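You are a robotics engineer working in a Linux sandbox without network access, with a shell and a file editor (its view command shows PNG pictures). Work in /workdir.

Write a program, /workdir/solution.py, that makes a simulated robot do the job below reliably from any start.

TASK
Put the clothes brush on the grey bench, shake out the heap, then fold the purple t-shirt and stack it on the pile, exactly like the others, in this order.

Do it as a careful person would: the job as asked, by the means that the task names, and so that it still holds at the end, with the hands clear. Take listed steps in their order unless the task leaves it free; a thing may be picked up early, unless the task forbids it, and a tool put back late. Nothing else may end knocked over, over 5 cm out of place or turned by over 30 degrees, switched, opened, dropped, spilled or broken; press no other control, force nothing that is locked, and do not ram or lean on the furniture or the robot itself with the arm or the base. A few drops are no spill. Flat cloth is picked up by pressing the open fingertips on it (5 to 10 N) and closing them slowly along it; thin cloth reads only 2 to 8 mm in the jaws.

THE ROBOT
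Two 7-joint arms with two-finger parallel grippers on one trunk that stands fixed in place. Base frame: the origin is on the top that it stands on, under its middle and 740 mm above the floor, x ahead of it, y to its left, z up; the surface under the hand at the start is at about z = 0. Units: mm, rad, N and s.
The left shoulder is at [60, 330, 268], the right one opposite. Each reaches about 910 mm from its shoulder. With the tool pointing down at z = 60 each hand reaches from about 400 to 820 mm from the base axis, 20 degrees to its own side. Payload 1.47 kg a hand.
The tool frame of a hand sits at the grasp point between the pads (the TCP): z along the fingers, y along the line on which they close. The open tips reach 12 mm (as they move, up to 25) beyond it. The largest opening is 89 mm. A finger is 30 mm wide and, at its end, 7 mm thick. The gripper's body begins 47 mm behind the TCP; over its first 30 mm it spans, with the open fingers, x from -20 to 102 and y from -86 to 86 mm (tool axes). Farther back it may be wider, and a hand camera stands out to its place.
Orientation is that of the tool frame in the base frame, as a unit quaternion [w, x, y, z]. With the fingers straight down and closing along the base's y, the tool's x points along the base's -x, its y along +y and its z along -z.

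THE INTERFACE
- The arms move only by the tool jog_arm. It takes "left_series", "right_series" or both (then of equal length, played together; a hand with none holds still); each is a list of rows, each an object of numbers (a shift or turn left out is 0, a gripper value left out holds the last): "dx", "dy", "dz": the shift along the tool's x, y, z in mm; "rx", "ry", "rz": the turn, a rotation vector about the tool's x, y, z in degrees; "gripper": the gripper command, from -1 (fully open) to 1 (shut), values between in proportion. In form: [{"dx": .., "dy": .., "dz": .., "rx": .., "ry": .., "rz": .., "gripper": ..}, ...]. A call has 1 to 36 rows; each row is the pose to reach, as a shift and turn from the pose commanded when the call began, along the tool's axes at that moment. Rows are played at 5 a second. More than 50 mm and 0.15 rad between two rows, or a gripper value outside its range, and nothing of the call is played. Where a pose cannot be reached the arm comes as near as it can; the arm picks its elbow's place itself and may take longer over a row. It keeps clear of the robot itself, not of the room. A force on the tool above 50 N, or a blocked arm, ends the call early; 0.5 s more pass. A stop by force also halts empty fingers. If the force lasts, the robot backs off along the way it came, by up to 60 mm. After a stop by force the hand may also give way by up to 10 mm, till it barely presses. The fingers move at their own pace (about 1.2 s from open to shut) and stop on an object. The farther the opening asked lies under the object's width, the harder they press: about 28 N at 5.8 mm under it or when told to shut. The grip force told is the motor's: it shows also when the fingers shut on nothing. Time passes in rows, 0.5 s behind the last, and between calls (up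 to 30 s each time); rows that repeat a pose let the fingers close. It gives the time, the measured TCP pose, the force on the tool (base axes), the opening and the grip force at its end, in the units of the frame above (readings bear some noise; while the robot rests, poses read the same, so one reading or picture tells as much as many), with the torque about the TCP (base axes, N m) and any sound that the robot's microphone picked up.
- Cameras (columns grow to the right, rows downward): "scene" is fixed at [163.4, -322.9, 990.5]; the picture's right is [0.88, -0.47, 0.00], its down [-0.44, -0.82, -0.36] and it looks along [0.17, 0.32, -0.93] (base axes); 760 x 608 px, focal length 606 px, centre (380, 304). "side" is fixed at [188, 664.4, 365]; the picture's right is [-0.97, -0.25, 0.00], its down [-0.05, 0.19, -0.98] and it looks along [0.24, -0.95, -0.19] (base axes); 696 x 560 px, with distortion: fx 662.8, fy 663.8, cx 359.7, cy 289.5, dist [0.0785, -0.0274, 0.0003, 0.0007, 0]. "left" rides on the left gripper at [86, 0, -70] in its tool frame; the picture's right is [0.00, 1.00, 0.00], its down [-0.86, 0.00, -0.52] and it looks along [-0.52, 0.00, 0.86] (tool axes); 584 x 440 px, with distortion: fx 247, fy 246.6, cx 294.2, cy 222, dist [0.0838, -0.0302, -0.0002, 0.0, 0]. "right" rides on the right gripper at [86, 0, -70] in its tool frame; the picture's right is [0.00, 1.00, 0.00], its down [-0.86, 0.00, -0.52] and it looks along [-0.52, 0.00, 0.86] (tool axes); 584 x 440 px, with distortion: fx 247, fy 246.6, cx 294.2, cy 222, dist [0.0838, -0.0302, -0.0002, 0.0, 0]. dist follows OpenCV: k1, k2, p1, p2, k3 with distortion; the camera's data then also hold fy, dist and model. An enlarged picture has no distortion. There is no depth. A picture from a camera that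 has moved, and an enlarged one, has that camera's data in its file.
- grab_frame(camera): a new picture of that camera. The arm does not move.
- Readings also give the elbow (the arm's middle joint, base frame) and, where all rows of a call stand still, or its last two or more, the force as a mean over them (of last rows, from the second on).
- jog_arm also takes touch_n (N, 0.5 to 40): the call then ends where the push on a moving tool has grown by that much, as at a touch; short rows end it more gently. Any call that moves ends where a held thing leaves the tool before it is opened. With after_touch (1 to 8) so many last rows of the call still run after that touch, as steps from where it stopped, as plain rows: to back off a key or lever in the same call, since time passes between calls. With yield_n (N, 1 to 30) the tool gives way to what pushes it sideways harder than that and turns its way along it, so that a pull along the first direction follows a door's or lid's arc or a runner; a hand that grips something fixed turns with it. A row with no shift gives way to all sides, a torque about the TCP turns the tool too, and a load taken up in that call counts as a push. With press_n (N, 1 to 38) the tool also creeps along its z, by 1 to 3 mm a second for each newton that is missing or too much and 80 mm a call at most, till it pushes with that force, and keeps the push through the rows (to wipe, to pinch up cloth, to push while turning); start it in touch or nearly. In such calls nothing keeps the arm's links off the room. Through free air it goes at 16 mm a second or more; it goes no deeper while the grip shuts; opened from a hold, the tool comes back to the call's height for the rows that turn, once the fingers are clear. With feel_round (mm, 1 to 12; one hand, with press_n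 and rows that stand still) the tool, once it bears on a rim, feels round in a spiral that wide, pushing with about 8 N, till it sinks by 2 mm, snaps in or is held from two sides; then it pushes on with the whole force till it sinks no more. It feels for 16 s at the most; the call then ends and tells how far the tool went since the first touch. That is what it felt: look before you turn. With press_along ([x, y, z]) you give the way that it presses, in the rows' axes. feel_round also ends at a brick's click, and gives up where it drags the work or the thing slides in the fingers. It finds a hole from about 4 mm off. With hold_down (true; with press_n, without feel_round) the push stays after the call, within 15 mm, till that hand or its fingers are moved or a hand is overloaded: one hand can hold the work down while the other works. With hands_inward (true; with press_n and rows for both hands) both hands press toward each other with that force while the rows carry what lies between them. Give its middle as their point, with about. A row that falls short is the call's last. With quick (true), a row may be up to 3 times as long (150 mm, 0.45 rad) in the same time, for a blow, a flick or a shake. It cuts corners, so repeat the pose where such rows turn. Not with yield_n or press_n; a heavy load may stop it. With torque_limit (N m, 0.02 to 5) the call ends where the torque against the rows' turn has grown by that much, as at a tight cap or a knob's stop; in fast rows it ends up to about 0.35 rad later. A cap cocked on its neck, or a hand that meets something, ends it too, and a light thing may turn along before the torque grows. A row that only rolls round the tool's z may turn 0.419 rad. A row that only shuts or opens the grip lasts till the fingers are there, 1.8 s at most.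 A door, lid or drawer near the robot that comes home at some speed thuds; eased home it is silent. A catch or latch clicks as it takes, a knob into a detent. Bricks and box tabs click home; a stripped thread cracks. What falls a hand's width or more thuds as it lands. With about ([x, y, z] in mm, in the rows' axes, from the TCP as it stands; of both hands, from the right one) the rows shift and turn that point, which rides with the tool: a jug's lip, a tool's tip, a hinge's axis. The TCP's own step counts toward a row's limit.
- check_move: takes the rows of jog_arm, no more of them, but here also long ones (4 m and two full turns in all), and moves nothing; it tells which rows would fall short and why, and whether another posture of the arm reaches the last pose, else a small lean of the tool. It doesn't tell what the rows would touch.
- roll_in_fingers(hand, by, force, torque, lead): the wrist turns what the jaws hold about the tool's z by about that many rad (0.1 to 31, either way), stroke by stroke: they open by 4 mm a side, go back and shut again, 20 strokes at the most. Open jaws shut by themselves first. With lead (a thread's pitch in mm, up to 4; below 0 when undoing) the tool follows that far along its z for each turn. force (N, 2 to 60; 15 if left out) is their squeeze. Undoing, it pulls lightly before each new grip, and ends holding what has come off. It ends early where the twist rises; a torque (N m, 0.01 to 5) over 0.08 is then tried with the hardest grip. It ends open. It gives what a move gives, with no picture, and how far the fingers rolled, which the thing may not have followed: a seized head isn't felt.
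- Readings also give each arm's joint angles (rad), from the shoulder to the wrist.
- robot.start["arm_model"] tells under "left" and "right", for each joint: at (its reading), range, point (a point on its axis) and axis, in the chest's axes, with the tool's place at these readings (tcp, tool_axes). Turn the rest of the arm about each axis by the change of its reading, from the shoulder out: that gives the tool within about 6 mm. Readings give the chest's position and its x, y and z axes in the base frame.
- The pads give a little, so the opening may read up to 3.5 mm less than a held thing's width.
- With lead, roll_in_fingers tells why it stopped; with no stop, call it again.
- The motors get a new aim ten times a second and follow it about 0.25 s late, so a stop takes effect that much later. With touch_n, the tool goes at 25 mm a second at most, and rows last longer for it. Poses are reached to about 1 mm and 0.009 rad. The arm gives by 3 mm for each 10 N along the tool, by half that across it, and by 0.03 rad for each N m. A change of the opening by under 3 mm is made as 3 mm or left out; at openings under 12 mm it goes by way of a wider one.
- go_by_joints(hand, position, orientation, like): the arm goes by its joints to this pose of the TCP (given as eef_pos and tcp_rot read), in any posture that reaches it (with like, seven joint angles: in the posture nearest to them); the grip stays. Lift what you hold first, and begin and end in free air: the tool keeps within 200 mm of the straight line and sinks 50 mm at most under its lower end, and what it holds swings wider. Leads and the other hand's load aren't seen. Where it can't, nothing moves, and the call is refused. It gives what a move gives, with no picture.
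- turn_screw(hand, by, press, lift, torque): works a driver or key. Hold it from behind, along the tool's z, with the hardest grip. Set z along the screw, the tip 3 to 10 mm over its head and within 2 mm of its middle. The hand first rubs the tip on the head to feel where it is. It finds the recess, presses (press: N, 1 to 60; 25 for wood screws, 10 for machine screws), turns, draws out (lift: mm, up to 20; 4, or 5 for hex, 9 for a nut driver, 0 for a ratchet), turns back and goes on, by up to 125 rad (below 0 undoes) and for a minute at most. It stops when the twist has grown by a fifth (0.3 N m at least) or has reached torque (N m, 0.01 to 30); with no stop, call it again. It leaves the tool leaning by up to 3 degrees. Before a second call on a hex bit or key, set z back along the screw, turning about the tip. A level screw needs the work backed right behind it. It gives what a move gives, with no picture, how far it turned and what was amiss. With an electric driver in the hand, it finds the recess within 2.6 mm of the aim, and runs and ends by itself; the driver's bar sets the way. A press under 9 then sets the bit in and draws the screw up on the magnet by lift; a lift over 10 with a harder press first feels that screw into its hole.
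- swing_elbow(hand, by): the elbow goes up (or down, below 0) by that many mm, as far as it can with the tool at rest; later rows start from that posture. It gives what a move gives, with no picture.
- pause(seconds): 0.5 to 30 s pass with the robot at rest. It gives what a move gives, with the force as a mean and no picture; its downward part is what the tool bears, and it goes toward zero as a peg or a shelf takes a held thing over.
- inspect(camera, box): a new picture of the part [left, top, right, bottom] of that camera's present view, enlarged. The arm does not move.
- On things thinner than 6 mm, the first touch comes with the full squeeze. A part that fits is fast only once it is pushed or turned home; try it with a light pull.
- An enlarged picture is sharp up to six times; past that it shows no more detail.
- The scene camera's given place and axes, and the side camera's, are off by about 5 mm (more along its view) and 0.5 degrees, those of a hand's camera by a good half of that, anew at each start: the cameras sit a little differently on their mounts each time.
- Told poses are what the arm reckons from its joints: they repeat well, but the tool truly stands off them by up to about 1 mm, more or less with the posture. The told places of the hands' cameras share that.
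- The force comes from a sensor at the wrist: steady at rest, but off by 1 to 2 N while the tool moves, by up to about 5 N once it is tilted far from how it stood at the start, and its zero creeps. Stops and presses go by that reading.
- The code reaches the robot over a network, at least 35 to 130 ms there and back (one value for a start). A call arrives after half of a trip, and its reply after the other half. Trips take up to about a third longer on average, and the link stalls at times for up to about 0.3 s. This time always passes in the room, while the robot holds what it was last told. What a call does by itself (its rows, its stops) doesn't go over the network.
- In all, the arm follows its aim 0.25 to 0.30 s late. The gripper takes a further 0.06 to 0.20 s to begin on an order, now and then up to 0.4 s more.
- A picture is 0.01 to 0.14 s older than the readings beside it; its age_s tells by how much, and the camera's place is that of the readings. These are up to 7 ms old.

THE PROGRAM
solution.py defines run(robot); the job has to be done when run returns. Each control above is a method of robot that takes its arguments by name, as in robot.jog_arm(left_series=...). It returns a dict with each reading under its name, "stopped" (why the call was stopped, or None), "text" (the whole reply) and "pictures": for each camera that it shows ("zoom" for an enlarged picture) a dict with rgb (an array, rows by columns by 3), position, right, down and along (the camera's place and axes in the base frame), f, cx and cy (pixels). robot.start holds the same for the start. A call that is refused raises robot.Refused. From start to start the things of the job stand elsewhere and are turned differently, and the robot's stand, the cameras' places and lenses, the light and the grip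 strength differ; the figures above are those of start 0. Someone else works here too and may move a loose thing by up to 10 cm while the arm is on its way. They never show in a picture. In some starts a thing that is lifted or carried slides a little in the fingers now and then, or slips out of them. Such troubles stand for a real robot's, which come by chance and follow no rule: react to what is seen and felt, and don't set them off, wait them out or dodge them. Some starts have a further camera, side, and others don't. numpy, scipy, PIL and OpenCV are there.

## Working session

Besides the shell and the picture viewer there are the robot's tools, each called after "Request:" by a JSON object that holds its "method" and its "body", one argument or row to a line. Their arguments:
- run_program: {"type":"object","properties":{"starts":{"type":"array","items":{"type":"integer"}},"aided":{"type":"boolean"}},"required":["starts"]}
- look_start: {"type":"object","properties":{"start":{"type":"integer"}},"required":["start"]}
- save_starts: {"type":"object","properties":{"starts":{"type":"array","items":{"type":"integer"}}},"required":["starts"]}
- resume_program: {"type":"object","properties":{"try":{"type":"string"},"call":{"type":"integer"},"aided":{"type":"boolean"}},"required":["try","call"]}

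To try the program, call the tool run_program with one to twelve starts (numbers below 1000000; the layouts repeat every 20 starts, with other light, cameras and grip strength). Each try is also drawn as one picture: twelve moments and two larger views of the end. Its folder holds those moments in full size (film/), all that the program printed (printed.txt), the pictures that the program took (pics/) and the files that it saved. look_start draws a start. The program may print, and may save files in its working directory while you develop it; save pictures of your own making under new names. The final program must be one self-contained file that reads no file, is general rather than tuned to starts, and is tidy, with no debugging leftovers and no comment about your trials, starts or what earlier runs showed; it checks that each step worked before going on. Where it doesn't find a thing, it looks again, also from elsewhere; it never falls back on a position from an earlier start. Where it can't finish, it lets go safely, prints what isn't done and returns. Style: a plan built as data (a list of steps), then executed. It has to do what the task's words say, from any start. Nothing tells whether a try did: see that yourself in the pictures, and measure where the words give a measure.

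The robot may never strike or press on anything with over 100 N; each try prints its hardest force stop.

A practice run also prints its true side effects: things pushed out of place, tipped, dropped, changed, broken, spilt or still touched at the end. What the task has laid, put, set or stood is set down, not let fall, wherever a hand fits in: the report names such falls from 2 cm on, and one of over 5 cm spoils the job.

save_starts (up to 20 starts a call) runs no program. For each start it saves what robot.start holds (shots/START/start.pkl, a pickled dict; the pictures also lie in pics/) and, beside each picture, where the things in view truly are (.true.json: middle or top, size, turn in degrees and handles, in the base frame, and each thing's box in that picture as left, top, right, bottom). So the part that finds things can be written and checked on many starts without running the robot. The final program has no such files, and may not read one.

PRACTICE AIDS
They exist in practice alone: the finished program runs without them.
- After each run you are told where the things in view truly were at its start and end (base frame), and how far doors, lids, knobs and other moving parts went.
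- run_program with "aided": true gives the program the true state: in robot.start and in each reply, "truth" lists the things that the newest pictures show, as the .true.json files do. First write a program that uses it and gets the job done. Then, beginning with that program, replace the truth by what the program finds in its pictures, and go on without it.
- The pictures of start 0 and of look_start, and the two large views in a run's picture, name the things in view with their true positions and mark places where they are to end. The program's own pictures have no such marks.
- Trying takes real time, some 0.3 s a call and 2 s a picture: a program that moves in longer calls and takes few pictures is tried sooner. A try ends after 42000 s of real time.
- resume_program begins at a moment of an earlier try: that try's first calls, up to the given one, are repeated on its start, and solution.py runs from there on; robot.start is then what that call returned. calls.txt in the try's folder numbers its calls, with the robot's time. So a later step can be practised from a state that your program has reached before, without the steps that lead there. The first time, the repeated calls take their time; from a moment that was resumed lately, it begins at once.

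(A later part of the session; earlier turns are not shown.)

```bash
cd /workdir; sed -n 290,545p dev/p4.py; cat dev/dbg.py
```

```text
        raise Trouble("the shirt does not hang loose")

    def pull_taut(self):
        """Draw the hands apart till the cloth between them pulls. Returns their distance."""
        if not self.arms.carry([{"width": 820}], speed=5, touch_n=3):
            raise Trouble("the shirt does not come taut")
        return self.arms.bar()[5]

    def stretch_and_lay(self, width, depth):
        """Pull the shirt taut between the hands, shake it, and lay it down away from the robot."""
        y = sum(self.lane) / 2
        start, end = np.array([HANG_X, y]), np.array([self.room.back - 68, y])
        self.arms.carry([{"z": 150}, {"place": start + [30, 0], "z": 580, "angle": 90, "width": width}, {}, {}], speed=80)
        width = self.pull_taut() - 6
        up, down = {"z": 580}, {"z": 490}
        self.arms.carry([{"width": width - 10}, down, down, up, up, down, down, up, {"width": width}, {}], speed=FAST)
        slope_from = np.clip(depth - 15, end[0] - start[0], 520)
        self.lay(start, end, slope_from, 14, min(width, self.lane[1] - self.lane[0] - 50))
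        self.note_hold(end, width, -1, slope_from - (end[0] - start[0]))

    # ------------------------------------------------------------ spreading

    def see_fit(self):
        self.fit = Fit.best(self.see_shirt(), self.hold)

    def best_pair(self):
        """Of the landmarks in sight, the two that bring the shirt nearest to lying spread."""
        ranks = {("hem", "shoulder", True): 0, ("hem", "sleeve", False): 2, ("hem", "shoulder", False): 2.5,
                 ("hem", "sleeve", True): 3, ("hem", "hem", False): 3.5, ("shoulder", "shoulder", False): 3.5}
        spots, options = self.fit.spots(), []
        pinches = {(key, hand): self.easiest(hand, *spots[key][:2]) for key in spots for hand in HANDS}
        for left, right in itertools.permutations(spots, 2):
            rank = ranks.get((*sorted([left[0], right[0]]), left[1] == right[1]))
            span = spots[left][0] - spots[right][0]
            if rank is None or length(span) < 230 or span[1] < -40:
                continue
            ends = np.array([np.multiply(LANDMARKS[name][0], [1, side]) for name, side in (left, right)])
            same_as_before = length(ends - self.fit.held).max() < 110
            strain = pinches[left, "left"][0] + pinches[right, "right"][0]
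            cost = rank + spots[left][2] + spots[right][2] + 2.5 * same_as_before + strain / 80
            options.append((cost, ends, {hand: (spots[key][0], pinches[key, hand][1]) for key, hand in zip((left, right), HANDS)}))
        cost, ends, pinch = min(options, key=lambda option: option[0], default=(math.inf, None, None))
        if cost == math.inf or self.fit.score < 150:
            raise Trouble("no two corners of the shirt can be made out")
        return ends, pinch

    def spread(self):
        """Take better and better pairs of corners, till the shirt lies flat along the bench."""
        for _ in range(5):
            self.see_fit()
            if self.fit.fold_ends() is not None:
                return
            ends, spots = self.best_pair()
            self.pinch(spots)
            across = direction(bearing(ends[1] - ends[0]) + 90)
            self.stretch_and_lay(length(ends[1] - ends[0]) - 80, np.abs((PATTERN - ends[0]) @ across).max())
        raise Trouble("the shirt does not come to lie flat")

    # ------------------------------------------------------------ folding
    # Each fold is pinched on its line and lifted, so that the flap hangs; laid down again, the flap trails under.

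    def pinch_line(self, ends, top=5.0):
        """Pinch both ends of a line that runs along the bench. Returns the side, in y, of the first end."""
        side = 1 if ends[0][1] > ends[1][1] else -1
        axis = bearing(ends[1] - ends[0])
        self.pinch({hand: (end, self.easiest(hand, end, axis, 45)[1]) for hand, end in zip(HANDS, ends[::side])}, top)
        return side

    def fold_first_side(self):
        """Tuck one side under; a shirt that lies on its face is first turned over by the same hold."""
        turned_over = False
        for _ in range(4):
            ends = self.fit.fold_ends()
            if ends is None:
                raise Trouble("the shirt does not lie spread")
            turned_over = not turned_over and not self.fit.face_up()
            away = self.hold.trail[0] * (-1 if turned_over else 1)
            collar = self.pinch_line(ends)
            y = self.lane[0] + 360 - 18 * collar
            width = self.arms.bar()[5]
            near, far = self.nearest_x([y + width / 2, y - width / 2], 90), self.room.back - 100
            start, end = ([HANG_X, y], [far, y]) if away > 0 else ([far + 25, y], [near, y])
            start, end = np.array(start), np.array(end)
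            self.arms.carry([{"z": 60, "speed": STEADY}, {"place": [300, y], "z": 540, "angle": 90}], speed=80)
            width = self.pull_taut() - 6
            self.arms.carry([{"width": width}, {"place": start, "z": 500}, {}])
            self.lay(start, end, length(end - start) - 10, 14)
            self.note_hold(end + [away * PLEAT, 0], width, -away)
            self.see_fit()
            if not turned_over and self.fit.face_up() and self.second_line() is not None:
                return
        raise Trouble("the first side does not fold")

    def second_line(self):
        """The ends of the second fold, a packet's width from the first, if that is straight and in its place."""
        ends, shirt, trail = self.fit.fold_ends(), self.fit.shirt, self.hold.trail
        if ends is None:
            return None
        along = (shirt.edge - ends[0]) @ direction(bearing(ends[1] - ends[0]))
        fold = (shirt.normals @ trail < -0.8) & (along > -10) & (along < length(ends[1] - ends[0]) + 10)
        if np.count_nonzero(fold) < 40:
            return None
        line = np.polyfit(shirt.edge[fold, 1], shirt.edge[fold, 0], 1)
        crooked = np.abs(np.polyval(line, shirt.edge[fold, 1]) - shirt.edge[fold, 0]).max()
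        off = np.polyval(line, ends[:, 1]) + trail[0] * (PACKET[1] - 4) - ends[:, 0]
        return ends + np.outer(off, [1, 0]) if crooked < 20 and np.abs(off).max() < 32 else None

    def fold_second_side(self):
        """Only peel this side up: lifted all the way, the shirt would let its first fold fall open."""
        ends = self.second_line()
        collar = self.pinch_line(ends)
        bar, rise = self.arms.bar(), np.array([205.0, 125.0])[::collar]
        inward = -self.hold.trail[0] * direction(bar[4] - 90)
        skew = math.degrees(math.asin((rise[0] - rise[1]) / bar[5])) * self.hold.trail[0]
        self.arms.carry([{"z": 25}, {"place": bar[:2] + (rise.mean() - 5) * inward, "z": rise + 25, "angle": bar[4] + skew}, {}, {},
                         {"place": bar[:2] + PLEAT * inward, "z": 20, "angle": bar[4], "speed": 35}, {},
                         {"opening": 36}, {}, {"z": 110}])
        shirt = self.see_shirt(z=10)
        self.strip = shirt.folded(90 * collar)
        self.check_shape(shirt, self.strip, (660, PACKET[1]), (45, 25), 18)

    def check_shape(self, shirt, box, size, tolerance, stray):
        if (np.abs(np.subtract(box.size, size)) > tolerance).any():
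            raise Trouble(f"the folded shirt measures {box.size[0]:.0f} by {box.size[1]:.0f} mm")
        if np.abs(box.local(shirt.edge)[:, 1]).max() > box.size[1] / 2 + stray:
            raise Trouble("a part of the shirt sticks out")
        self.seen = shirt

    def grips_across(self, box, along, inset, goal, sides=1):
        """The strain and the spots for pinching a line across the folded shirt, to bring it to lie as goal does."""
        spots, strain, turn = {}, 0.0, goal.angle - box.angle
        edge = box.local(self.seen.edge)
        edge = edge[np.abs(edge[:, 0] - along) < 30, 1]
        for hand, across in zip(HANDS, (edge.max() - inset, edge.min() + inset)[::sides]):
            place, end = box.at(along, across), goal.at(along, across)
            options = []
            for off, half_turn in itertools.product(range(-75, 91, 15), (90, -90)):
                heading = box.angle + half_turn + off
                twist = abs(wrap(heading - outward(hand, place)) + turn - outward(hand, end) + outward(hand, place)) - ROLL_RANGE
                options.append((self.room.strain(hand, place, heading) + abs(off) / 2 + max(twist, 0)
                                + max(abs(wrap(heading)) - 110, 0), heading))
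            cost, heading = min(options)
            spots[hand], strain = (place, heading), strain + cost
        return strain, spots

    def fold_across(self):
        """Tuck the hem half under, and lay the packet where it leaves the tray's place free."""
        strip = self.strip
        line = strip.local(self.seen.edge)[:, 0].max() - PACKET[0] - 8
        y = (self.lane[0] + self.tray_home.corners()[:, 1].min()) / 2
        end, heading = np.array([max(self.room.back - 450, 255), y]), 0.0
        strain, spots = self.grips_across(strip, line, INSET[0], Box(end - [line, 0], strip.size, heading))
        if strain > 90 and strip.angle > 0:
            end, heading = np.array([strip.middle[0], y]) - (PACKET[0] / 2 - PLEAT) * direction(strip.angle), strip.angle
            strain, spots = self.grips_across(strip, line, INSET[0], strip, sides=-1)
        self.pinch(spots, top=12)
        self.lay_packet(end, heading, self.arms.bar()[4] + heading - strip.angle, 0.0)

    def lay_packet(self, end, heading, angle, floor):
        """Lay the shirt, held by its cross fold, so that the collar comes to lie toward heading."""
        hang, width = PACKET[0] - PLEAT, self.arms.bar()[5]
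        start, z = end + (hang + 20) * direction(heading), floor + hang + 35
        start += direction(heading) * min(0, self.room.back - 60 - start[0] - 120 * abs(direction(heading)[1]))
        for aside in range(0, 130, 5):
            place = start + (width / 2 + aside) * direction(angle)
            if self.room.lean("left", [*place, z - 30, angle - 180, 0, self.arms.tilt["left"]])[1][0] >= 0:
                break
        slant = np.array([-1, 1]) * aside / hang * width / 2
        start += aside * direction(angle)
        self.arms.carry([{"z": self.packet_floor + 60}, {"z": max(floor, self.packet_floor) + hang + 35},
                         {"place": start, "z": z + slant + slant[1], "angle": angle}, {}, {}])
        self.lay(start, end, floor + hang + slant, floor + PACKET_HEIGHT + 4)
        self.packet, self.packet_floor = Box(end + (PACKET[0] / 2 - PLEAT) * direction(heading), PACKET, heading), floor
        self.see_packet()

    def see_packet(self):
        hand = self.nearer_hand(self.packet.middle)
        self.rest(*(other for other in HANDS if other != hand))
        pictures = self.look({hand: self.packet.middle}, z=self.packet_floor + 350)
        shirt = Shirt(View(pictures, self.packet_floor + PACKET_HEIGHT * 0.6), self.room)
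        self.packet = shirt.folded(self.packet.angle)
        self.check_shape(shirt, self.packet, PACKET, (24, 22), 15)

    def stack(self):
        """Carry the packet by its fold and lay it on the pile; again, allowing for the error, if it lies off."""
        aim = self.pile.at(PLEAT - PACKET[0] / 2)
        for _ in range(3):
            packet = self.packet
            _, spots = self.grips_across(packet, 24 - packet.size[0] / 2, INSET[1], self.pile)
            self.pinch(spots, top=self.packet_floor + PACKET_HEIGHT)
            self.lay_packet(aim, self.pile.angle, self.pile.angle + 90, PILE_HEIGHT)
            if np.abs(self.pile.local(self.packet.corners()) - self.pile.local(self.pile.corners())).max() < 20:
                return
            aim = aim + self.pile.middle - self.packet.middle
        raise Trouble("the shirt does not lie square on the pile")

    # ------------------------------------------------------------ ending

    def let_go(self):
        """Put down whatever is held, and open the hands above it."""
        for hand in HANDS:
            if self.arms.opening[hand] < 10:
                self.arms.holding.clear()
                self.arms.move({hand: [{"z": min(self.arms.pose(hand)[2], 130)}]}, speed=STEADY)
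                self.arms.move({hand: [{"z": 20}]}, speed=5, touch_n=4)
                self.arms.move({hand: [{"opening": 60}, {}, {"z": 220}]}, speed=STEADY)

    def clear_hands(self):
        self.rest(*HANDS)


@dataclass
class Step:
    name: str
    action: callable
    tries: int = 3
    back_to: str = None         # where to go on after a failure; by default this step is repeated


PLAN = [
    Step("look over the bench", Job.survey),
    Step("put the brush on the bench", Job.put_brush_on_bench, tries=5),
    Step("make room", Job.park_tray, tries=4),
    Step("shake out the heap", Job.shake_out, tries=4),
    Step("spread the shirt", Job.spread, back_to="shake out the heap"),
    Step("fold the first side", Job.fold_first_side, back_to="spread the shirt"),
    Step("fold the second side", Job.fold_second_side, back_to="shake out the heap"),
    Step("fold the hem under", Job.fold_across, back_to="shake out the heap"),
    Step("put the tray back", Job.return_tray),
    Step("stack the shirt on the pile", Job.stack, tries=1),
    Step("clear the hands", Job.clear_hands),
]


def run(robot):
    job = Job(robot)
    names = [step.name for step in PLAN]
    failures = dict.fromkeys(names, 0)
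    index = 0
    while index < len(PLAN):
        step = PLAN[index]
        try:
            step.action(job)
            print(f"done: {step.name}")
            index += 1
        except (Trouble, robot.Refused) as trouble:
            print(f"could not {step.name}: {trouble}")
            failures[step.name] += 1
            if job.room:
                job.let_go()
            if failures[step.name] >= step.tries:
                print("not done: " + ", ".join(names[index:]))
                return
            index = names.index(step.back_to or step.name)


import time as _time, functools as _ft, traceback as _tb, builtins as _bi
DBG = dict(mock=None, limit=None, job=None, n=0, hours=2.6)
_run = run
class _Limit(BaseException): pass
def _fmt(v):
    if isinstance(v, np.ndarray): return str(v.round(1).tolist())
    if isinstance(v, (float, np.floating)): return f'{v:.1f}'
    if isinstance(v, dict): return '{' + ', '.join(f'{k}: {_fmt(x)}' for k, x in v.items()) + '}'
    if isinstance(v, (list, tuple)): return '(' + ', '.join(map(_fmt, v)) + ')'
    if isinstance(v, Box): return f'Box{_fmt((v.middle, v.size, v.angle))}'
    if isinstance(v, (str, int, bool, type(None), np.integer, np.bool_)): return str(v)
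    return type(v).__name__
def log(*a): _bi.print(f"{DBG['job'].arms.now['clock']:6.1f}", *map(_fmt, a), file=DBG['log'], flush=True)
def _after(cls, name, fn):
    old = getattr(cls, name)
    @_ft.wraps(old)
    def new(self, *a, **k):
        r = old(self, *a, **k)
        try: fn(self, r, *a, **k)
        except Exception: log('dbg error', _tb.format_exc())
        return r
    setattr(cls, name, new)
def _image(shirt):
    v = shirt.view
    im = np.clip(np.exp(np.dstack([v.light + v.tint[..., 1], v.light, v.light + v.tint[..., 0]])) * 190 * v.seen[..., None], 0, 255).astype('u1')
    for c in to_cells(shirt.edge): im[c[1], c[0]] = (0, 255, 255)
    return im
def _save(im, tag):
    r = DBG['job'].room; a, b = to_cells([r.near + 60, r.left - 1120]), to_cells([r.back + 20, r.left + 40]); a = np.maximum(a, 0)
    im = np.ascontiguousarray(im[a[1]:b[1], a[0]:b[0]][::-1, ::-1]); DBG['n'] += 1
    cv2.putText(im, f"{DBG['n']} {DBG['job'].arms.now['clock']:.0f}s {tag}", (3, 14), 0, .45, (0, 255, 0)); cv2.imwrite(f"d{DBG['n']:02d}.png", im)
def _shirt(self, r, *a, **k):
    DBG['shirt'] = self; _save(_image(self), f'area {area(self.mask) / 1000:.0f} hid {self.hidden:.0f}')
def _fit(self, r, *a, **k):
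    f = self.fit; im = _image(f.shirt)
    for part, c in ((f.main, (0, 255, 0)), (f.flap, (255, 200, 0))):
        for p in to_cells(part.place(SEAM)[f.flat(part) > 0]): im[p[1], p[0]] = c
    cv2.polylines(im, [to_cells(f.hold.ends)], False, (0, 0, 255))
    for p in to_cells(f.shirt.printed()): im[p[1], p[0]] = (255, 255, 255)
    spots = f.spots()
    for s in spots.values(): cv2.circle(im, to_cells(s[0]).tolist(), 4, (0, 128, 255))
    DBG['n'] -= 1; _save(im, f'fit {f.score:.0f} up {f.face_up()} hid {f.shirt.hidden:.0f}')
    log('FIT', DBG['n'], f.score, 'held', f.held, 'up', f.face_up(), 'ends', f.fold_ends(), list(spots))
    if m := DBG['mock']:
        log('   true held', DBG.get('held'))
def _send(self, r, rows, options):
    n = self.now; DBG['calls'] = DBG.get('calls', 0) + 1
    log('  jog', len(rows), options, n['stopped'] or '', *[f"| {h[0]} {self.pose(h)[:5].round().astype(int).tolist()} gap {self.gap(h)} g{n[h + '_grip_force']} F{n[h + '_force']}" for h in rows[0]])
    if (m := DBG['mock']) and all(m.att.values()): DBG['held'] = np.array([m.c.U[m.att[h][0]].mean(0)[::-1] for h in HANDS])
    if DBG['limit'](): raise _Limit
_after(Shirt, '__init__', _shirt); _after(Job, 'see_fit', _fit); _after(Arms, 'send', _send)
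def _trace(name):
    old = getattr(Job, name)
    @_ft.wraps(old)
    def new(self, *a, **k):
        log('>', name, a, k or '')
        r = old(self, *a, **k)
        if r is not None: log('<', name, r)
        return r
    setattr(Job, name, new)
for _n in 'find grasp free_place pinch lay shake_and_trail see_tail stretch_and_lay best_pair second_line check_shape lay_packet note_hold'.split():
    if hasattr(Job, _n): _trace(_n)
def _step(step):
    old = step.action
    def new(job):
        DBG['job'] = job; log('=====', step.name, f"real {(_time.time() - DBG['t0']) / 60:.0f} min")
        if DBG['mock']: DBG['mock'].tag = step.name
        if step.name == DBG.get('until'): raise _Limit
        try: return old(job)
        except Exception as e: log('!!!!!', step.name, repr(e)); raise
    step.action = new
for _s in PLAN: _step(_s)
def _shot(job, tag):
    if DBG['mock']: return
    DBG['s'] = DBG.get('s', 0) + 1; ims = []
    for cam in ('scene', 'side'):
        if cam in job.robot.start['pictures']: ims.append(cv2.resize(job.robot.grab_frame(camera=cam)['pictures'][cam]['rgb'][..., ::-1], (700, 560)))
    im = np.hstack(ims); cv2.putText(im, f"s{DBG['s']} {job.arms.now['clock']:.0f}s {tag}", (3, 550), 0, .9, (0, 255, 0), 2); cv2.imwrite(f"s{DBG['s']:02d}.jpg", im); log('SHOT', DBG['s'], tag)
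for _n in ('shake_and_trail', 'pull_taut', 'see_shirt', 'see_packet'): _after(Job, _n, lambda self, r, *a, _n=_n, **k: _shot(self, _n))
_lay = Job.lay
def _lay2(self, *a, **k):
    if self.strip: _shot(self, 'hang')
    return _lay(self, *a, **k)
Job.lay = _lay2
_check = Job.check_shape
def _check2(self, shirt, box, size, tolerance, stray):
    try: _check(self, shirt, box, size, tolerance, stray)
    except Trouble as t:
        log('LENIENT', str(t)); _check(self, shirt, box, size, (90, 130) if size[0] < 500 else (70, 45), 90 if size[0] < 500 else 45)
Job.check_shape = _check2
_VAR = {0: (80, 28), 1: (55, 28), 19: (30, 28), 7: (80, 28), 2: (55, 50), 3: (80, 80), 6: (30, 30), 13: (55, 55), 18: (80, 50), 8: (80, 80), 4: (55, 80), 9: (80, 50)}
def run(robot):
    import os, re
    INSET[:] = _VAR.get(int(re.findall(r'\d+', os.getcwd())[-1]) % 20, INSET)
    DBG.update(log=open('log.txt', 'w'), n=0, t0=_time.time())
    if not DBG['mock']: DBG['limit'] = lambda: _time.time() - DBG['t0'] > DBG['hours'] * 3600 or DBG['job'].arms.now['clock'] > DBG.get('clock', 1e9)
    try: _run(robot)
    except _Limit: print('limit')
```

```bash
cd /workdir; cat sim/lab.py sim/x1.py sim/x2.py; sed -n 1,184p sim/cloth.py
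```

```text
import os,sys; os.environ['OPENBLAS_NUM_THREADS']='1'
sys.path.insert(0,'/workdir/sim')
import numpy as np,cv2,pickle
from cloth import Cloth,K,f4
def fold(X,ax,pos,sg,zc):
    """fold material beyond pos (direction sg) round an axis at height zc"""
    s=(X[:,ax]-pos)*sg; r=X[:,2]-zc; m=s>0; R=np.abs(r); R0=R[m].mean(); a=np.minimum(s/R0,np.pi)
    X[m,ax]=(pos+sg*(R*np.sin(a)-np.maximum(s-np.pi*R0,0)))[m]; X[m,2]=(zc+r*np.cos(a))[m]
class Lab:
    def __init__(s,c,mu=.5,muc=.55):
        s.c=Cloth(c=c,mu=mu,muc=muc); s.g=[]; s.ims=[]; s.key=f'{c}_{mu}_{muc}'
    def run(s,T,d=None):
        c=s.c; c.W[:]=1; n=int(round(T*50))
        for k in range(n):
            for i,ids in enumerate(s.g):
                c.W[ids]=0; dd=0 if d is None else np.array(d,float); dd=dd[i] if np.ndim(dd)==2 else dd
                c.V[ids,:3]=dd/T*(np.pi/2*np.sin(np.pi*(k+.5)/n))
            c.advance(20)
    def strip(s):
        fn=f'/tmp/strip{s.key}.npy'
        if not os.path.exists(fn):
            X=s.c.X; X[:,2]=40; fold(X,0,130,1,33); fold(X,0,-122,-1,25); X[:,2]-=7; s.run(1.5); np.save(fn,X)
        s.c.X[:]=np.load(fn); s.c.V[:]=0; s.run(.1); return s
    def packet(s):
        fn=f'/tmp/packet{s.key}.npy'
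        if not os.path.exists(fn):
            s.strip(); X=s.c.X; X[:,2]=X[:,2]*.7+60; fold(X,1,335,1,54); X[:,2]-=X[:,2].min()-2; s.run(2); np.save(fn,X)
        s.c.X[:]=np.load(fn); s.c.V[:]=0; s.run(.1); return s
    def pinch(s,pts,ax=1,g=50,depth=99,w=20):
        c=s.c; s.g=[]; D=[]
        for p in pts:
            q=c.X[:,:2]-p; m=(np.abs(q[:,1-ax])<w)&(np.abs(np.abs(q[:,ax])-g/2)<11)
            if callable(depth): m&=depth(c.U)
            ids=np.nonzero(m)[0]; s.g.append(ids); d=np.zeros((len(ids),3)); d[:,ax]=-q[ids,ax]+np.sign(q[ids,ax])*5; D.append(d)
        c.W[:]=1
        for k in range(40):
            for ids,d in zip(s.g,D): c.W[ids]=0; c.V[ids,:3]=d/.8
            c.advance(20)
    def pic(s,t=''):
        c=s.c; X=c.X.copy(); m=(X.max(0)+X.min(0))/2; c.X[:,:2]-=m[:2]; K['normals'](c.n,len(c.T),c.X,c.T,c.N)
        a=c.view((0,2,1),(-250,250,-20,480),3.) if X[:,2].max()>150 else c.view((0,1,2),(-250,250,-250,250),3.); c.X[:]=X; cv2.putText(a,t,(2,10),0,.35,(0,0,0)); s.ims.append(a)
    def widths(s):
        X=s.c.X; y0,y1=X[:,1].min(),X[:,1].max(); e=np.linspace(y0+15,y1-15,5)
        U=s.c.U[:,1]; w=lambda a,b:round(float(np.ptp(X[(U>a)&(U<b),0])))
        return 'sh',w(0,120),'fold',w(310,400),'hem',w(560,660),'len',round(float(y1-y0))
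def sheet(rows):
    n=max(map(len,rows)); cv2.imwrite('/tmp/m.png',np.vstack([np.hstack(r+[r[0]*0]*(n-len(r))) for r in rows]))
from lab import *
from multiprocessing import Pool
def trial(a):
    c,inset=a; L=Lab(c).strip(); X=L.c.X; lo,hi=X[:,0].min(),X[:,0].max(); w0=L.widths()
    L.pinch([(lo+inset,355),(hi-inset,355)]); L.run(1.6,[0,0,385]); L.run(1.5); L.pic(f'c{c} in{inset}')
    L.run(.4,[0,0,-35]); L.run(2,[0,350,-330]); L.g=[]; L.run(.6); L.pic(); print(a,w0,L.widths(),flush=True); return L.ims
if __name__=='__main__':
    for c in (16,23,30): Lab(c).strip()
    R=Pool(2).map(trial,[(c,i) for c in (16,23,30) for i in (25,50,70,90)]); sheet([sum(R[i:i+4],[]) for i in range(0,12,4)])
from lab import *
from multiprocessing import Pool
def hang(L,t):
    L.run(1.6,[0,0,385]); L.run(1.5); L.pic(t)
    L.run(.4,[0,0,-35]); L.run(2,[0,350,-330]); L.g=[]; L.run(.6); L.pic(); return L.widths()
def trial(a):
    c,k,inset,m=a; L=Lab(c); L=L.packet() if k else L.strip(); X=L.c.X; w=L.widths()
    y=355 if k==0 else X[:,1].max()-(30 if m!='nose' else 14); near=np.abs(X[:,1]-y)<40; lo,hi=X[near,0].min(),X[near,0].max()
    top=(lambda U:(np.abs(U[:,0])<135)&((U[:,1]<385)|(k==0)))
    L.pinch([(lo+inset,y),(hi-inset,y)],depth=top if m=='top' else 99,g=50 if m!='nose' else 24)
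    print(a,w[1::2],'->',*hang(L,str(a)),flush=True); return L.ims
if __name__=='__main__':
    for c in (18,28): Lab(c).packet()
    R=Pool(2).map(trial,[(c,*m) for m in ((0,80,'top'),(0,95,'top'),(0,95,'all'),(1,75,'all'),(1,90,'all'),(1,100,'all'),(1,90,'nose'),(1,90,'top')) for c in (18,28)]); sheet([sum(R[i:i+4],[]) for i in range(0,16,4)])
import numpy as np, cv2
from scipy.spatial import Delaunay
from jit import build
TH = 2.6; DT = 0.001; MAXC = 60000
def sort(n:'i', O:'i*', LO:'v*'):
    for i in range(1, n):
        k = O[i]; j = i; x = LO[k].w
        while j > 0:
            if LO[O[j - 1]].w <= x: break
            O[j] = O[j - 1]; j -= 1
        O[j] = k
def tri_bary(p:'v', a:'v', b:'v', c:'v') -> 'v':
    e = b - a; f = c - a; q = p - a
    ee = dot(e, e); ef = dot(e, f); ff = dot(f, f); d = 1. / (ee * ff - ef * ef + 1e-6)
    u = (ff * dot(q, e) - ef * dot(q, f)) * d; v = (ee * dot(q, f) - ef * dot(q, e)) * d
    return vec(1. - u - v, u, v)
def add(m:'i', a:'i', b:'i', c:'i', d:'i', w:'v', X:'v*', V:'v*', CI:'i*', CW:'v*', CN:'v*', look:'f') -> 'i':
    r = X[a] * w.x + X[b] * w.y + X[c] * w.z + X[d] * w.w; l = sqrt(dot(r, r)) + 1e-6; r = r / l
    vn = dot(r, V[a] * w.x + V[b] * w.y + V[c] * w.z + V[d] * w.w)
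    if l + min(vn, 0.) * look > TH + 0.9 or m >= MAXC: return m
    CI[4 * m] = a; CI[4 * m + 1] = b; CI[4 * m + 2] = c; CI[4 * m + 3] = d; CW[m] = w; CN[m] = r
    return m + 1
def detect(n:'i', ne:'i', nt:'i', X:'v*', V:'v*', E:'i*', T:'i*', O1:'i*', O2:'i*', LO:'v*', HI:'v*', SL:'v*', SH:'v*', CI:'i*', CW:'v*', CN:'v*', look:'f') -> 'i':
    ax = vec(.45, .7, .55); g = TH * .5 + .45; m = 0
    for i in range(n):
        p = vec(X[i].x, X[i].y, X[i].z, dot(X[i], ax)); q = p + vec(V[i].x, V[i].y, V[i].z, dot(V[i], ax)) * look
        LO[i] = min(p, q) - g; HI[i] = max(p, q) + g
    for i in range(nt):
        LO[n + i] = min(LO[T[3 * i]], LO[T[3 * i + 1]], LO[T[3 * i + 2]]); HI[n + i] = max(HI[T[3 * i]], HI[T[3 * i + 1]], HI[T[3 * i + 2]])
    for i in range(ne):
        LO[n + nt + i] = min(LO[E[2 * i]], LO[E[2 * i + 1]]); HI[n + nt + i] = max(HI[E[2 * i]], HI[E[2 * i + 1]])
    sort(n + nt, O1, LO); sort(ne, O2, LO)
    for i in range(n + nt):
        SL[i] = LO[O1[i]]; SH[i] = HI[O1[i]]
    for i in range(n + nt):
        lo = SL[i]; hi = SH[i]; s = O1[i]
        for j in range(i + 1, n + nt):
            if SL[j].w > hi.w: break
            o = max(SL[j] - hi, lo - SH[j])
            if max(o.x, o.y, o.z) > 0. or (s < n) == (O1[j] < n): continue
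            v = min(s, O1[j]); t = 3 * (max(s, O1[j]) - n); a = T[t]; b = T[t + 1]; c = T[t + 2]
            if v == a or v == b or v == c: continue
            w = tri_bary(X[v], X[a], X[b], X[c])
            if min(w.x, w.y, w.z) < -.12: continue
            w = max(w, 0.); w = w / (w.x + w.y + w.z)
            m = add(m, v, a, b, c, vec(1., -w.x, -w.y, -w.z), X, V, CI, CW, CN, look)
    for i in range(ne):
        SL[i] = LO[O2[i]]; SH[i] = HI[O2[i]]
    for i in range(ne):
        lo = SL[i]; hi = SH[i]; a = E[2 * (O2[i] - n - nt)]; b = E[2 * (O2[i] - n - nt) + 1]; e = X[b] - X[a]; ee = dot(e, e)
        for j in range(i + 1, ne):
            if SL[j].w > hi.w: break
            o = max(SL[j] - hi, lo - SH[j])
            if max(o.x, o.y, o.z) > 0.: continue
            c = E[2 * (O2[j] - n - nt)]; d = E[2 * (O2[j] - n - nt) + 1]
            if a == c or a == d or b == c or b == d: continue
            f = X[d] - X[c]; q = X[a] - X[c]; ef = dot(e, f); ff = dot(f, f); det = ee * ff - ef * ef
            if det < .01 * ee * ff: continue
            u = (ef * dot(f, q) - ff * dot(e, q)) / det; k = (ee * dot(f, q) - ef * dot(e, q)) / det
            if u < .05 or u > .95 or k < .05 or k > .95: continue
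            m = add(m, a, b, c, d, vec(1. - u, u, k - 1., -k), X, V, CI, CW, CN, look)
    return m
def touch(p:'v', old:'v', nrm:'v', depth:'f', mu:'f') -> 'v':
    if depth <= 0.: return p
    d = p - old; d = d - nrm * dot(d, nrm)
    return p + nrm * depth - d * min(1., mu * depth / (sqrt(dot(d, d)) + 1e-9))
def step(ns:'i', n:'i', ne:'i', nb:'i', m:'i', X:'v*', V:'v*', P:'v*', W:'f*', N:'v*', E:'i*', EL:'f*', B:'i*', BK:'v*', CI:'i*', CW:'v*', CN:'v*', F:'v*', no:'i', OB:'v*', wall:'f', left:'f', mu:'f', muc:'f'):
    for s in range(ns):
        for i in range(nb):
            a = B[4 * i]; b = B[4 * i + 1]; c = B[4 * i + 2]; d = B[4 * i + 3]; k = BK[i]
            r = X[a] * k.x + X[b] * k.y + X[c] * k.z + X[d] * k.w + (V[a] * k.x + V[b] * k.y + V[c] * k.z + V[d] * k.w) * .01
            V[a] -= r * (k.x * W[a]); V[b] -= r * (k.y * W[b]); V[c] -= r * (k.z * W[c]); V[d] -= r * (k.w * W[d])
        for i in range(n):
            vn = dot(V[i], N[i])
            V[i] += (vec(0., 0., -9810.) - V[i] * .7 - N[i] * (vn * (1.5 + abs(vn) * .003))) * (DT * W[i])
            P[i] = X[i] + V[i] * DT
        for it in range(2):
            for j in range(ne):
                i = j if it == 0 else ne - 1 - j
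                a = E[2 * i]; b = E[2 * i + 1]; r = P[b] - P[a]; w = W[a] + W[b]
                c1 = 1. - EL[i] / (sqrt(dot(r, r)) + 1e-6)
                r = r * (c1 * (1. if c1 > 0. else .03) / (w + 1e-6))
                P[a] += r * W[a]; P[b] -= r * W[b]
                if w == 1.:
                    F[a] += r; F[b] -= r
        for i in range(m):
            a = CI[4 * i]; b = CI[4 * i + 1]; c = CI[4 * i + 2]; d = CI[4 * i + 3]; k = CW[i]
            r = P[a] * k.x + P[b] * k.y + P[c] * k.z + P[d] * k.w; depth = min(TH - dot(r, CN[i]), 1.5) * .25
            if depth <= 0.: continue
            kw = k * vec(W[a], W[b], W[c], W[d]); w = dot(kw, k) + kw.w * k.w
            if w < .15: continue
            r = (touch(r, X[a] * k.x + X[b] * k.y + X[c] * k.z + X[d] * k.w, CN[i], depth, muc) - r) / w
            P[a] += r * kw.x; P[b] += r * kw.y; P[c] += r * kw.z; P[d] += r * kw.w
        for i in range(n):
            p = P[i]; x = X[i]
            if W[i] > 0.:
                if p.y < left and p.z > -30.: p = touch(p, x, vec(0., 0., 1.), 1.3 - p.z, mu)
                p = touch(p, x, vec(-1., 0., 0.), p.x + 2. - wall, mu)
                for j in range(no):
                    o = OB[2 * j]; h = OB[2 * j + 1]; r = p - o
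                    if p.z > h.z + 2. or r.x * r.x + r.y * r.y > (h.x + h.y + h.w + 2.) * (h.x + h.y + h.w + 2.): continue
                    ux = vec(sqrt(1. - o.w * o.w), o.w, 0.); uy = vec(-o.w, ux.x, 0.)
                    r = r - ux * max(-h.x, min(h.x, dot(r, ux))) - uy * max(-h.y, min(h.y, dot(r, uy))) - vec(0., 0., min(p.z, h.z - h.w))
                    r = vec(r.x, r.y, r.z); l = sqrt(dot(r, r)) + 1e-6
                    p = touch(p, x, r / l, min(h.w + 1.3 - l, 1.), mu * 1.3)
                V[i] = (p - x) / DT
            X[i] = p
def normals(n:'i', nt:'i', X:'v*', T:'i*', N:'v*'):
    for i in range(n): N[i] = vec(0., 0., 0.)
    for i in range(nt):
        a = T[3 * i]; b = T[3 * i + 1]; c = T[3 * i + 2]; r = cross(X[b] - X[a], X[c] - X[a])
        N[a] += r; N[b] += r; N[c] += r
    for i in range(n): N[i] = N[i] / (sqrt(dot(N[i], N[i])) + 1e-6)
def raster(nt:'i', T:'i*', S:'v*', A:'v*', w:'i', h:'i', Z:'f*', OUT:'v*'):
    for i in range(nt):
        a = S[T[3 * i]]; b = S[T[3 * i + 1]]; c = S[T[3 * i + 2]]; lo = min(a, b, c); hi = max(a, b, c)
        det = (b.x - a.x) * (c.y - a.y) - (b.y - a.y) * (c.x - a.x)
        if lo.z < 20. or abs(det) < 1e-4: continue
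        for y in range(max(0, floor(lo.y)), min(h, floor(hi.y) + 2)):
            for x in range(max(0, floor(lo.x)), min(w, floor(hi.x) + 2)):
                u = ((x - a.x) * (c.y - a.y) - (y - a.y) * (c.x - a.x)) / det; v = ((b.x - a.x) * (y - a.y) - (b.y - a.y) * (x - a.x)) / det
                z = a.z + u * (b.z - a.z) + v * (c.z - a.z)
                if u >= 0. and v >= 0. and u + v <= 1. and z < Z[y * w + x]:
                    q = A[T[3 * i]] * (1. - u - v) + A[T[3 * i + 1]] * u + A[T[3 * i + 2]] * v
                    Z[y * w + x] = z; OUT[y * w + x] = vec(q.x, q.y, q.z, det)
K = build(sort, tri_bary, add, detect, touch, step, normals, raster)
HALF = np.array([(0, -5), (72, -17), (90, 2), (203, 44), (367, 154), (285, 276), (243, 255), (240, 652)], float)
POLY = np.vstack([HALF, HALF[:0:-1] * [-1, 1]])
def f4(a): o = np.zeros((len(a), 4), 'f4'); o[:, :a.shape[1]] = a; return o
class Cloth:
    def __init__(s, h=19., c=16., mu=.5, muc=.55):
        pts = []
        for a, b in zip(POLY, np.roll(POLY, -1, 0)):
            k = max(1, round(np.linalg.norm(b - a) / h)); pts += [a + (b - a) * i / k for i in range(k)]
        pg = POLY.astype('f4')
        for j, y in enumerate(np.arange(0, 652, h * .866)):
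            pts += [(x, y) for x in (np.arange(-30, 31) + .5 * (j % 2)) * h if cv2.pointPolygonTest(pg, (float(x), float(y)), True) > h * .55]
        U = np.array(pts); T = Delaunay(U).simplices
        T = T[[cv2.pointPolygonTest(pg, tuple(map(float, U[t].mean(0))), True) > 1 for t in T]]
        cr = lambda a, b: a[..., 0] * b[..., 1] - a[..., 1] * b[..., 0]
        fl = cr(U[T[:, 1]] - U[T[:, 0]], U[T[:, 2]] - U[T[:, 0]]) < 0; T[fl] = T[fl][:, ::-1]
        ed = {}
        for t in T:
            for i in range(3): ed.setdefault(tuple(sorted((t[i], t[i - 1]))), []).append(t[i - 2])
        s.U, s.T, s.E = U, np.ascontiguousarray(T, 'i4'), np.array(list(ed), 'i4'); n = s.n = len(U)
        s.E = np.ascontiguousarray(s.E[np.random.RandomState(0).permutation(len(s.E))])
        s.EL = np.linalg.norm(U[s.E[:, 0]] - U[s.E[:, 1]], axis=1).astype('f4'); s.area = cv2.contourArea(pg)
        B, BK = [], []
        for (a, b), o in ed.items():
            if len(o) == 2:
                e = U[b] - U[a]; l = np.linalg.norm(e); t = [(U[k] - U[a]) @ e / l / l for k in o]; hh = [abs(cr(e, U[k] - U[a])) / l for k in o]
                k = np.array([-(1 - t[0]) / hh[0] - (1 - t[1]) / hh[1], -t[0] / hh[0] - t[1] / hh[1], 1 / hh[0], 1 / hh[1]])
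                B.append([a, b, *o]); BK.append(k * np.sqrt(9810 * c ** 3 * 2 * l / sum(hh) / (s.area / n) * DT))
        s.B, s.BK = np.array(B, 'i4'), np.array(BK, 'f4'); s.mu, s.muc = mu, muc
        s.X = f4(U); s.X[:, 2] = 2; s.V, s.P, s.N, s.F = (np.zeros((n, 4), 'f4') for _ in range(4)); s.W = np.ones(n, 'f4')
        nt, ne = len(T), len(s.E); s.O1 = np.arange(n + nt, dtype='i4'); s.O2 = np.arange(n + nt, n + nt + ne, dtype='i4')
        s.LO, s.HI, s.SL, s.SH = (np.zeros((n + nt + ne, 4), 'f4') for _ in range(4))
        s.CI = np.zeros(4 * MAXC, 'i4'); s.CW, s.CN = np.zeros((MAXC, 4), 'f4'), np.zeros((MAXC, 4), 'f4')
        s.OB = np.zeros((0, 4), 'f4'); s.wall = s.left = 1e5
    def advance(s, ms):
        s.F[:] = 0; K['normals'](s.n, len(s.T), s.X, s.T, s.N)
        k = 5 if np.abs(s.V).max() > 250 else 10
        for _ in range(ms // k):
            s.m = K['detect'](s.n, len(s.E), len(s.T), s.X, s.V, s.E, s.T, s.O1, s.O2, s.LO, s.HI, s.SL, s.SH, s.CI, s.CW, s.CN, k * DT)
            K['step'](k, s.n, len(s.E), len(s.B), s.m, s.X, s.V, s.P, s.W, s.N, s.E, s.EL, s.B, s.BK, s.CI, s.CW, s.CN, s.F, len(s.OB) // 2, s.OB, s.wall, s.left, s.mu, s.muc)
        s.F *= .15 / s.n * 1e-3 / DT ** 2 / ms
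    def view(s, axes=(0, 1, 2), box=(-500, 500, -500, 500), res=2.):
        w, h = int((box[1] - box[0]) / res), int((box[3] - box[2]) / res); X = s.X
        S = f4(np.c_[(X[:, axes[0]] - box[0]) / res, (box[3] - X[:, axes[1]]) / res, 5000 - X[:, axes[2]]]); Z = np.full((h, w), 1e4, 'f4'); O = np.zeros((h, w, 4), 'f4')
        K['raster'](len(s.T), s.T, S, f4(np.c_[s.U, np.abs(s.N[:, axes[2]])]), w, h, Z, O)
        im = np.where((O[..., 3:] > 0), [200, 120, 150], [120, 120, 220]) * (.4 + .6 * O[..., 2:3]) * (1 - .15 * ((O[..., :1] // 48 + O[..., 1:2] // 48) % 2))
        im[cv2.dilate(-Z, np.ones((2, 2))) + Z > 2] *= .4; im[Z > 9e3] = 200; return im.astype('u1')
if __name__ == '__main__':
    import time
    c = Cloth(); print(c.n, len(c.E)); c.X[:, 1] -= 300; ims = []
    def go(ids, d, T):
        t = time.time(); c.W[:] = 1; c.W[ids] = 0; c.V[ids, :3] = np.array(d) / T
        for _ in range(int(T * 50)): c.advance(20)
        print('%.2f s/s' % ((time.time() - t) / T), c.m, c.F[ids].sum(0).round(2), np.abs(c.V).max(), c.X[:, 2].min(), c.X[:, 2].max())
        ims.append(np.vstack([c.view(res=4), c.view((1, 2, 0), (-500, 500, -50, 950), 4)]))
    near = lambda p: np.nonzero(np.linalg.norm(c.U - p, axis=1) < 20)[0]
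    go(near([60, 300]), [0, 0, 600], 2); go(near([60, 300]), [0, 0, -500], 2); go([], [0, 0, 0], 1)
    go(near([235, 645]), [0, 0, 900], 3); go(near([235, 645]), [0, 0, 0], 1); go(near([235, 645]), [0, -700, -880], 4); go([], [0, 0, 0], 1)
    cv2.imwrite('/tmp/m.png', np.hstack(ims))
```

```bash
cd /workdir; ls runs | tail -30; ls runs/010_start2 runs/010_start2/film | head -80; cat dev/mont.py; grep -v '  jog' runs/010_start2/log.txt | cut -c1-220
```

```text
006_start6
006_start7
007_start0
007_start12
007_start19
007_start7
008_start10
008_start15
008_start4
008_start9
009_start1
009_start12
009_start13
009_start16
009_start17
009_start5
009_start7
009_start8
010_start0
010_start1
010_start13
010_start18
010_start19
010_start2
010_start3
010_start4
010_start6
010_start7
010_start8
010_start9
runs/010_start2:
calls.txt
d01.png
d02.png
d03.png
d04.png
d05.png
d06.png
d07.png
d08.png
d09.png
d10.png
film
film.png
log.txt
pics
printed.txt
s01.jpg
s02.jpg
s03.jpg
s04.jpg
s05.jpg
s06.jpg
s07.jpg
s08.jpg
s09.jpg
s10.jpg
s11.jpg
s12.jpg
s13.jpg
s14.jpg
s15.jpg
s16.jpg
s17.jpg
solution.py

runs/010_start2/film:
00_0s.png
01_24s.png
02_55s.png
03_98s.png
04_111s.png
05_144s.png
06_166s.png
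07_199s.png
08_227s.png
09_274s.png
10_328s.png
11_373s.png
import sys
from PIL import Image, ImageDraw
def mont(files, out, cols=3, w=584):
    ims=[Image.open(f).convert('RGB') for f in files]
    ims=[i.resize((w,int(i.height*w/i.width)),Image.LANCZOS) for i in ims]
    h=max(i.height for i in ims); rows=(len(ims)+cols-1)//cols
    M=Image.new('RGB',(w*cols,h*rows))
    for k,i in enumerate(ims):
        M.paste(i,(w*(k%cols),h*(k//cols)))
        ImageDraw.Draw(M).text((w*(k%cols)+3,h*(k//cols)+3),'/'.join(files[k].split('/')[-3::2]),fill=(255,255,0))
    M.save(out)
if __name__=='__main__':
    mont(sys.argv[3:], '/tmp/m.png', int(sys.argv[1]), int(sys.argv[2]))
   0.0 ===== look over the bench real 0 min
   9.1 > find (pile, right, [396.2, -481.2], (340.0, 276.0), ((44.0, function))) 
  10.2 < find (Box([401.9, -469.3], (342.1, 275.1), 16.5), 44.0)
  10.2 ===== put the brush on the bench real 0 min
  10.2 > free_place () 
  12.0 < free_place ([595.0, -675.0], 0.0)
  12.0 > find (brush, right, [389.6, -399.9], (122.0, 42.0), ((74.0, method), (30.0, function))) {tolerance: 22}
  14.0 < find (Box([358.9, -377.4], (121.6, 41.8), 10.0), 74.0)
  14.0 > grasp (right, [358.9, -377.4], 10.0, 50.0, 80, (26, 50)) 
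  20.1 !!!!! put the brush on the bench Trouble('the fingers did not close on the thing')
  20.1 ===== put the brush on the bench real 0 min
  20.1 > free_place () 
  21.8 < free_place ([595.0, -675.0], 0.0)
  21.8 > find (brush, right, [389.6, -399.9], (122.0, 42.0), ((74.0, method), (30.0, function))) {tolerance: 22}
  23.8 < find (Box([341.3, -439.3], (121.6, 42.0), 8.0), 74.0)
  23.8 > grasp (right, [341.3, -439.3], 8.0, 50.0, 80, (26, 50)) 
  42.3 > find (brush, right, [595.0, -675.0], (122.0, 42.0), ((74.0, method), (30.0, function))) {tolerance: 22}
  43.7 < find (Box([595.6, -671.2], (121.1, 42.5), 0.0), 30.0)
  43.7 ===== make room real 1 min
  45.8 > find (tray, left, [393.8, 308.8], (310.0, 230.0), ((94.0, method), (50.0, function))) 
  47.5 < find (Box([401.3, 304.1], (311.3, 231.6), 27.0), 50.0)
  50.5 > grasp (right, [451.7, 205.2], 27.0, 16.0, 45, (0.8, 8)) 
  73.2 ===== shake out the heap real 2 min
  75.9 SHOT 1 see_shirt
  78.5 > pinch ({left: ([405.4, 99.4], 58.6)}) {top: 10}
  89.2 > shake_and_trail (740, 160) 
  99.2 < shake_and_trail ([270.0, -150.0], [370.0, 345.0])
  99.2 SHOT 2 shake_and_trail
 105.2 SHOT 3 see_shirt
 108.5 > pinch ({left: ([192.2, -145.5], -118.8)}) {top: 10}
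 120.2 > shake_and_trail (840, 300) 
 129.2 < shake_and_trail ([270.0, -150.0], [370.0, 345.0])
 129.2 SHOT 4 shake_and_trail
 131.3 > pinch ({right: ([367.8, -82.8], 89.3)}) {top: 8}
 143.7 > stretch_and_lay (540, 470) 
 152.6 SHOT 5 pull_taut
 155.7 > lay ([235.0, 110.6], [664.5, 110.6], 455.0, 14, 708.9) 
 162.9 > note_hold ([664.5, 110.6], 751.5, -1, 25.5) 
 162.9 ===== spread the shirt real 32 min
 165.8 SHOT 6 see_shirt
 165.8 FIT 4 635.0 held [[139.3, 346.8], [638.6, -214.9]] up False ends None ((hem, -1), (shoulder, 1), (shoulder, -1), (sleeve, 1), (sleeve, -1))
 165.8 > best_pair () 
 165.8 < best_pair ([[66, -190], [623, -211]], {left: ([268.5, 128.2], -16.1), right: ([665.0, -260.0], 5.4)})
 165.8 > pinch ({left: ([268.5, 128.2], -16.1), right: ([665.0, -260.0], 5.4)}) 
 178.4 > stretch_and_lay (477.4, 559.9) 
 185.6 SHOT 7 pull_taut
 188.7 > lay ([235.0, 110.6], [664.5, 110.6], 520.0, 14, 578.8) 
 195.9 > note_hold ([664.5, 110.6], 578.8, -1, 90.5) 
 198.5 SHOT 8 see_shirt
 198.5 FIT 5 751.1 held [[35.2, 208.1], [610.1, 275.8]] up True ends [[390.7, 412.7], [340.5, -143.8]] ((hem, 1), (hem, -1), (shoulder, 1), (shoulder, -1))
 198.5 ===== fold the first side real 41 min
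 198.5 > pinch ({left: ([390.7, 412.7], 84.8), right: ([340.5, -143.8], 84.8)}, 5.0) 
 211.7 SHOT 9 pull_taut
 215.4 > lay ([657.5, 73.1], [240.0, 73.1], 407.5, 14) 
 223.6 > note_hold ([220.0, 73.1], 613.8, 1.0) 
 226.4 SHOT 10 see_shirt
 226.4 FIT 6 906.3 held [[31.6, -133.7], [645.2, -149.7]] up True ends [[501.3, 382.4], [505.7, -213.7]] ((hem, 1), (hem, -1), (shoulder, 1), (shoulder, -1), (sleeve, 1))
 226.4 > second_line () 
 226.4 < second_line [[488.6, 382.4], [493.6, -213.7]]
 226.4 ===== fold the second side real 47 min
 226.4 > second_line () 
 226.4 < second_line [[488.6, 382.4], [493.6, -213.7]]
 226.4 > pinch ({left: ([488.6, 382.4], 90.5), right: ([493.6, -213.7], 90.5)}, 5.0) 
 248.3 SHOT 11 see_shirt
 248.3 > check_shape (Shirt, Box([356.2, 95.4], (677.9, 287.7), 90.8), (660, 284.0), (45, 25), 18) 
 248.3 ===== fold the hem under real 53 min
 248.3 > pinch ({left: ([269.7, 60.6], 0.8), right: ([424.9, 62.7], 0.8)}) {top: 12}
 256.3 > lay_packet ([282.5, -69.3], 0.0, 90.6, 0.0) 
 262.1 SHOT 12 hang
 262.1 > lay ([648.5, -69.3], [282.5, -69.3], [346.0, 346.0], 28.0) 
 274.2 > check_shape (Shirt, Box([445.4, -81.4], (386.5, 359.7), -2.5), (366.0, 284.0), (24, 22), 15) 
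 274.2 LENIENT the folded shirt measures 387 by 360 mm
 274.2 > check_shape (Shirt, Box([445.4, -81.4], (386.5, 359.7), -2.5), (366.0, 284.0), (90, 130), 90) 
 274.2 SHOT 13 see_packet
 274.2 ===== put the tray back real 60 min
 276.3 > find (tray, right, [409.5, -467.0], (310.0, 230.0), ((94.0, method), (50.0, function))) 
 277.8 < find (Box([414.7, -478.8], (309.8, 230.0), 16.5), 94.0)
 279.0 > grasp (right, [446.2, -585.2], 16.5, 60.0, 45, (0.8, 8)) 
 302.0 > find (tray, left, [401.3, 304.1], (310.0, 230.0), ((94.0, method), (50.0, function))) 
 304.4 < find (Box([399.0, 306.1], (311.1, 231.6), 27.0), 50.0)
 304.4 ===== stack the shirt on the pile real 60 min
 304.4 > pinch ({left: ([279.9, 8.1], -92.5), right: ([272.8, -151.2], -92.5)}) {top: 24.0}
 320.7 > lay_packet ([253.2, -513.3], 16.5, 106.5, 44.0) 
 328.2 SHOT 14 hang
 328.2 > lay ([604.2, -409.3], [253.2, -513.3], [390.0, 390.0], 72.0) 
 340.7 > check_shape (Shirt, Box([414.5, -476.3], (376.6, 372.9), 11.7), (366.0, 284.0), (24, 22), 15) 
 340.7 LENIENT the folded shirt measures 377 by 373 mm
 340.7 > check_shape (Shirt, Box([414.5, -476.3], (376.6, 372.9), 11.7), (366.0, 284.0), (90, 130), 90) 
 340.7 SHOT 15 see_packet
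 340.7 > pinch ({left: ([236.9, -429.2], -78.3), right: ([268.5, -581.1], -78.3)}) {top: 68.0}
 351.9 > lay_packet ([248.3, -504.0], 16.5, 106.5, 44.0) 
 357.5 SHOT 16 hang
 357.5 > lay ([599.2, -400.0], [248.3, -504.0], [390.0, 390.0], 72.0) 
 369.5 > check_shape (Shirt, Box([404.1, -458.8], (374.9, 392.9), 16.9), (366.0, 284.0), (24, 22), 15) 
 369.5 LENIENT the folded shirt measures 375 by 393 mm
 369.5 > check_shape (Shirt, Box([404.1, -458.8], (374.9, 392.9), 16.9), (366.0, 284.0), (90, 130), 90) 
 369.5 SHOT 17 see_packet
 369.5 > pinch ({left: ([223.1, -425.2], -73.1), right: ([268.7, -575.2], -73.1)}) {top: 68.0}
 372.6 !!!!! stack the shirt on the pile Trouble('a hand did not get to its place')
```

```bash
cd /workdir; python3 dev/mont.py 2 900 runs/010_start2/s{08,10,11,12,13,15}.jpg; cp /tmp/m.png /tmp/a.png; python3 dev/mont.py 3 500 runs/010_start2/d{04,05,06,07,08,09}.png; cp /tmp/m.png /tmp/b.png
```

```text
(no output)
```

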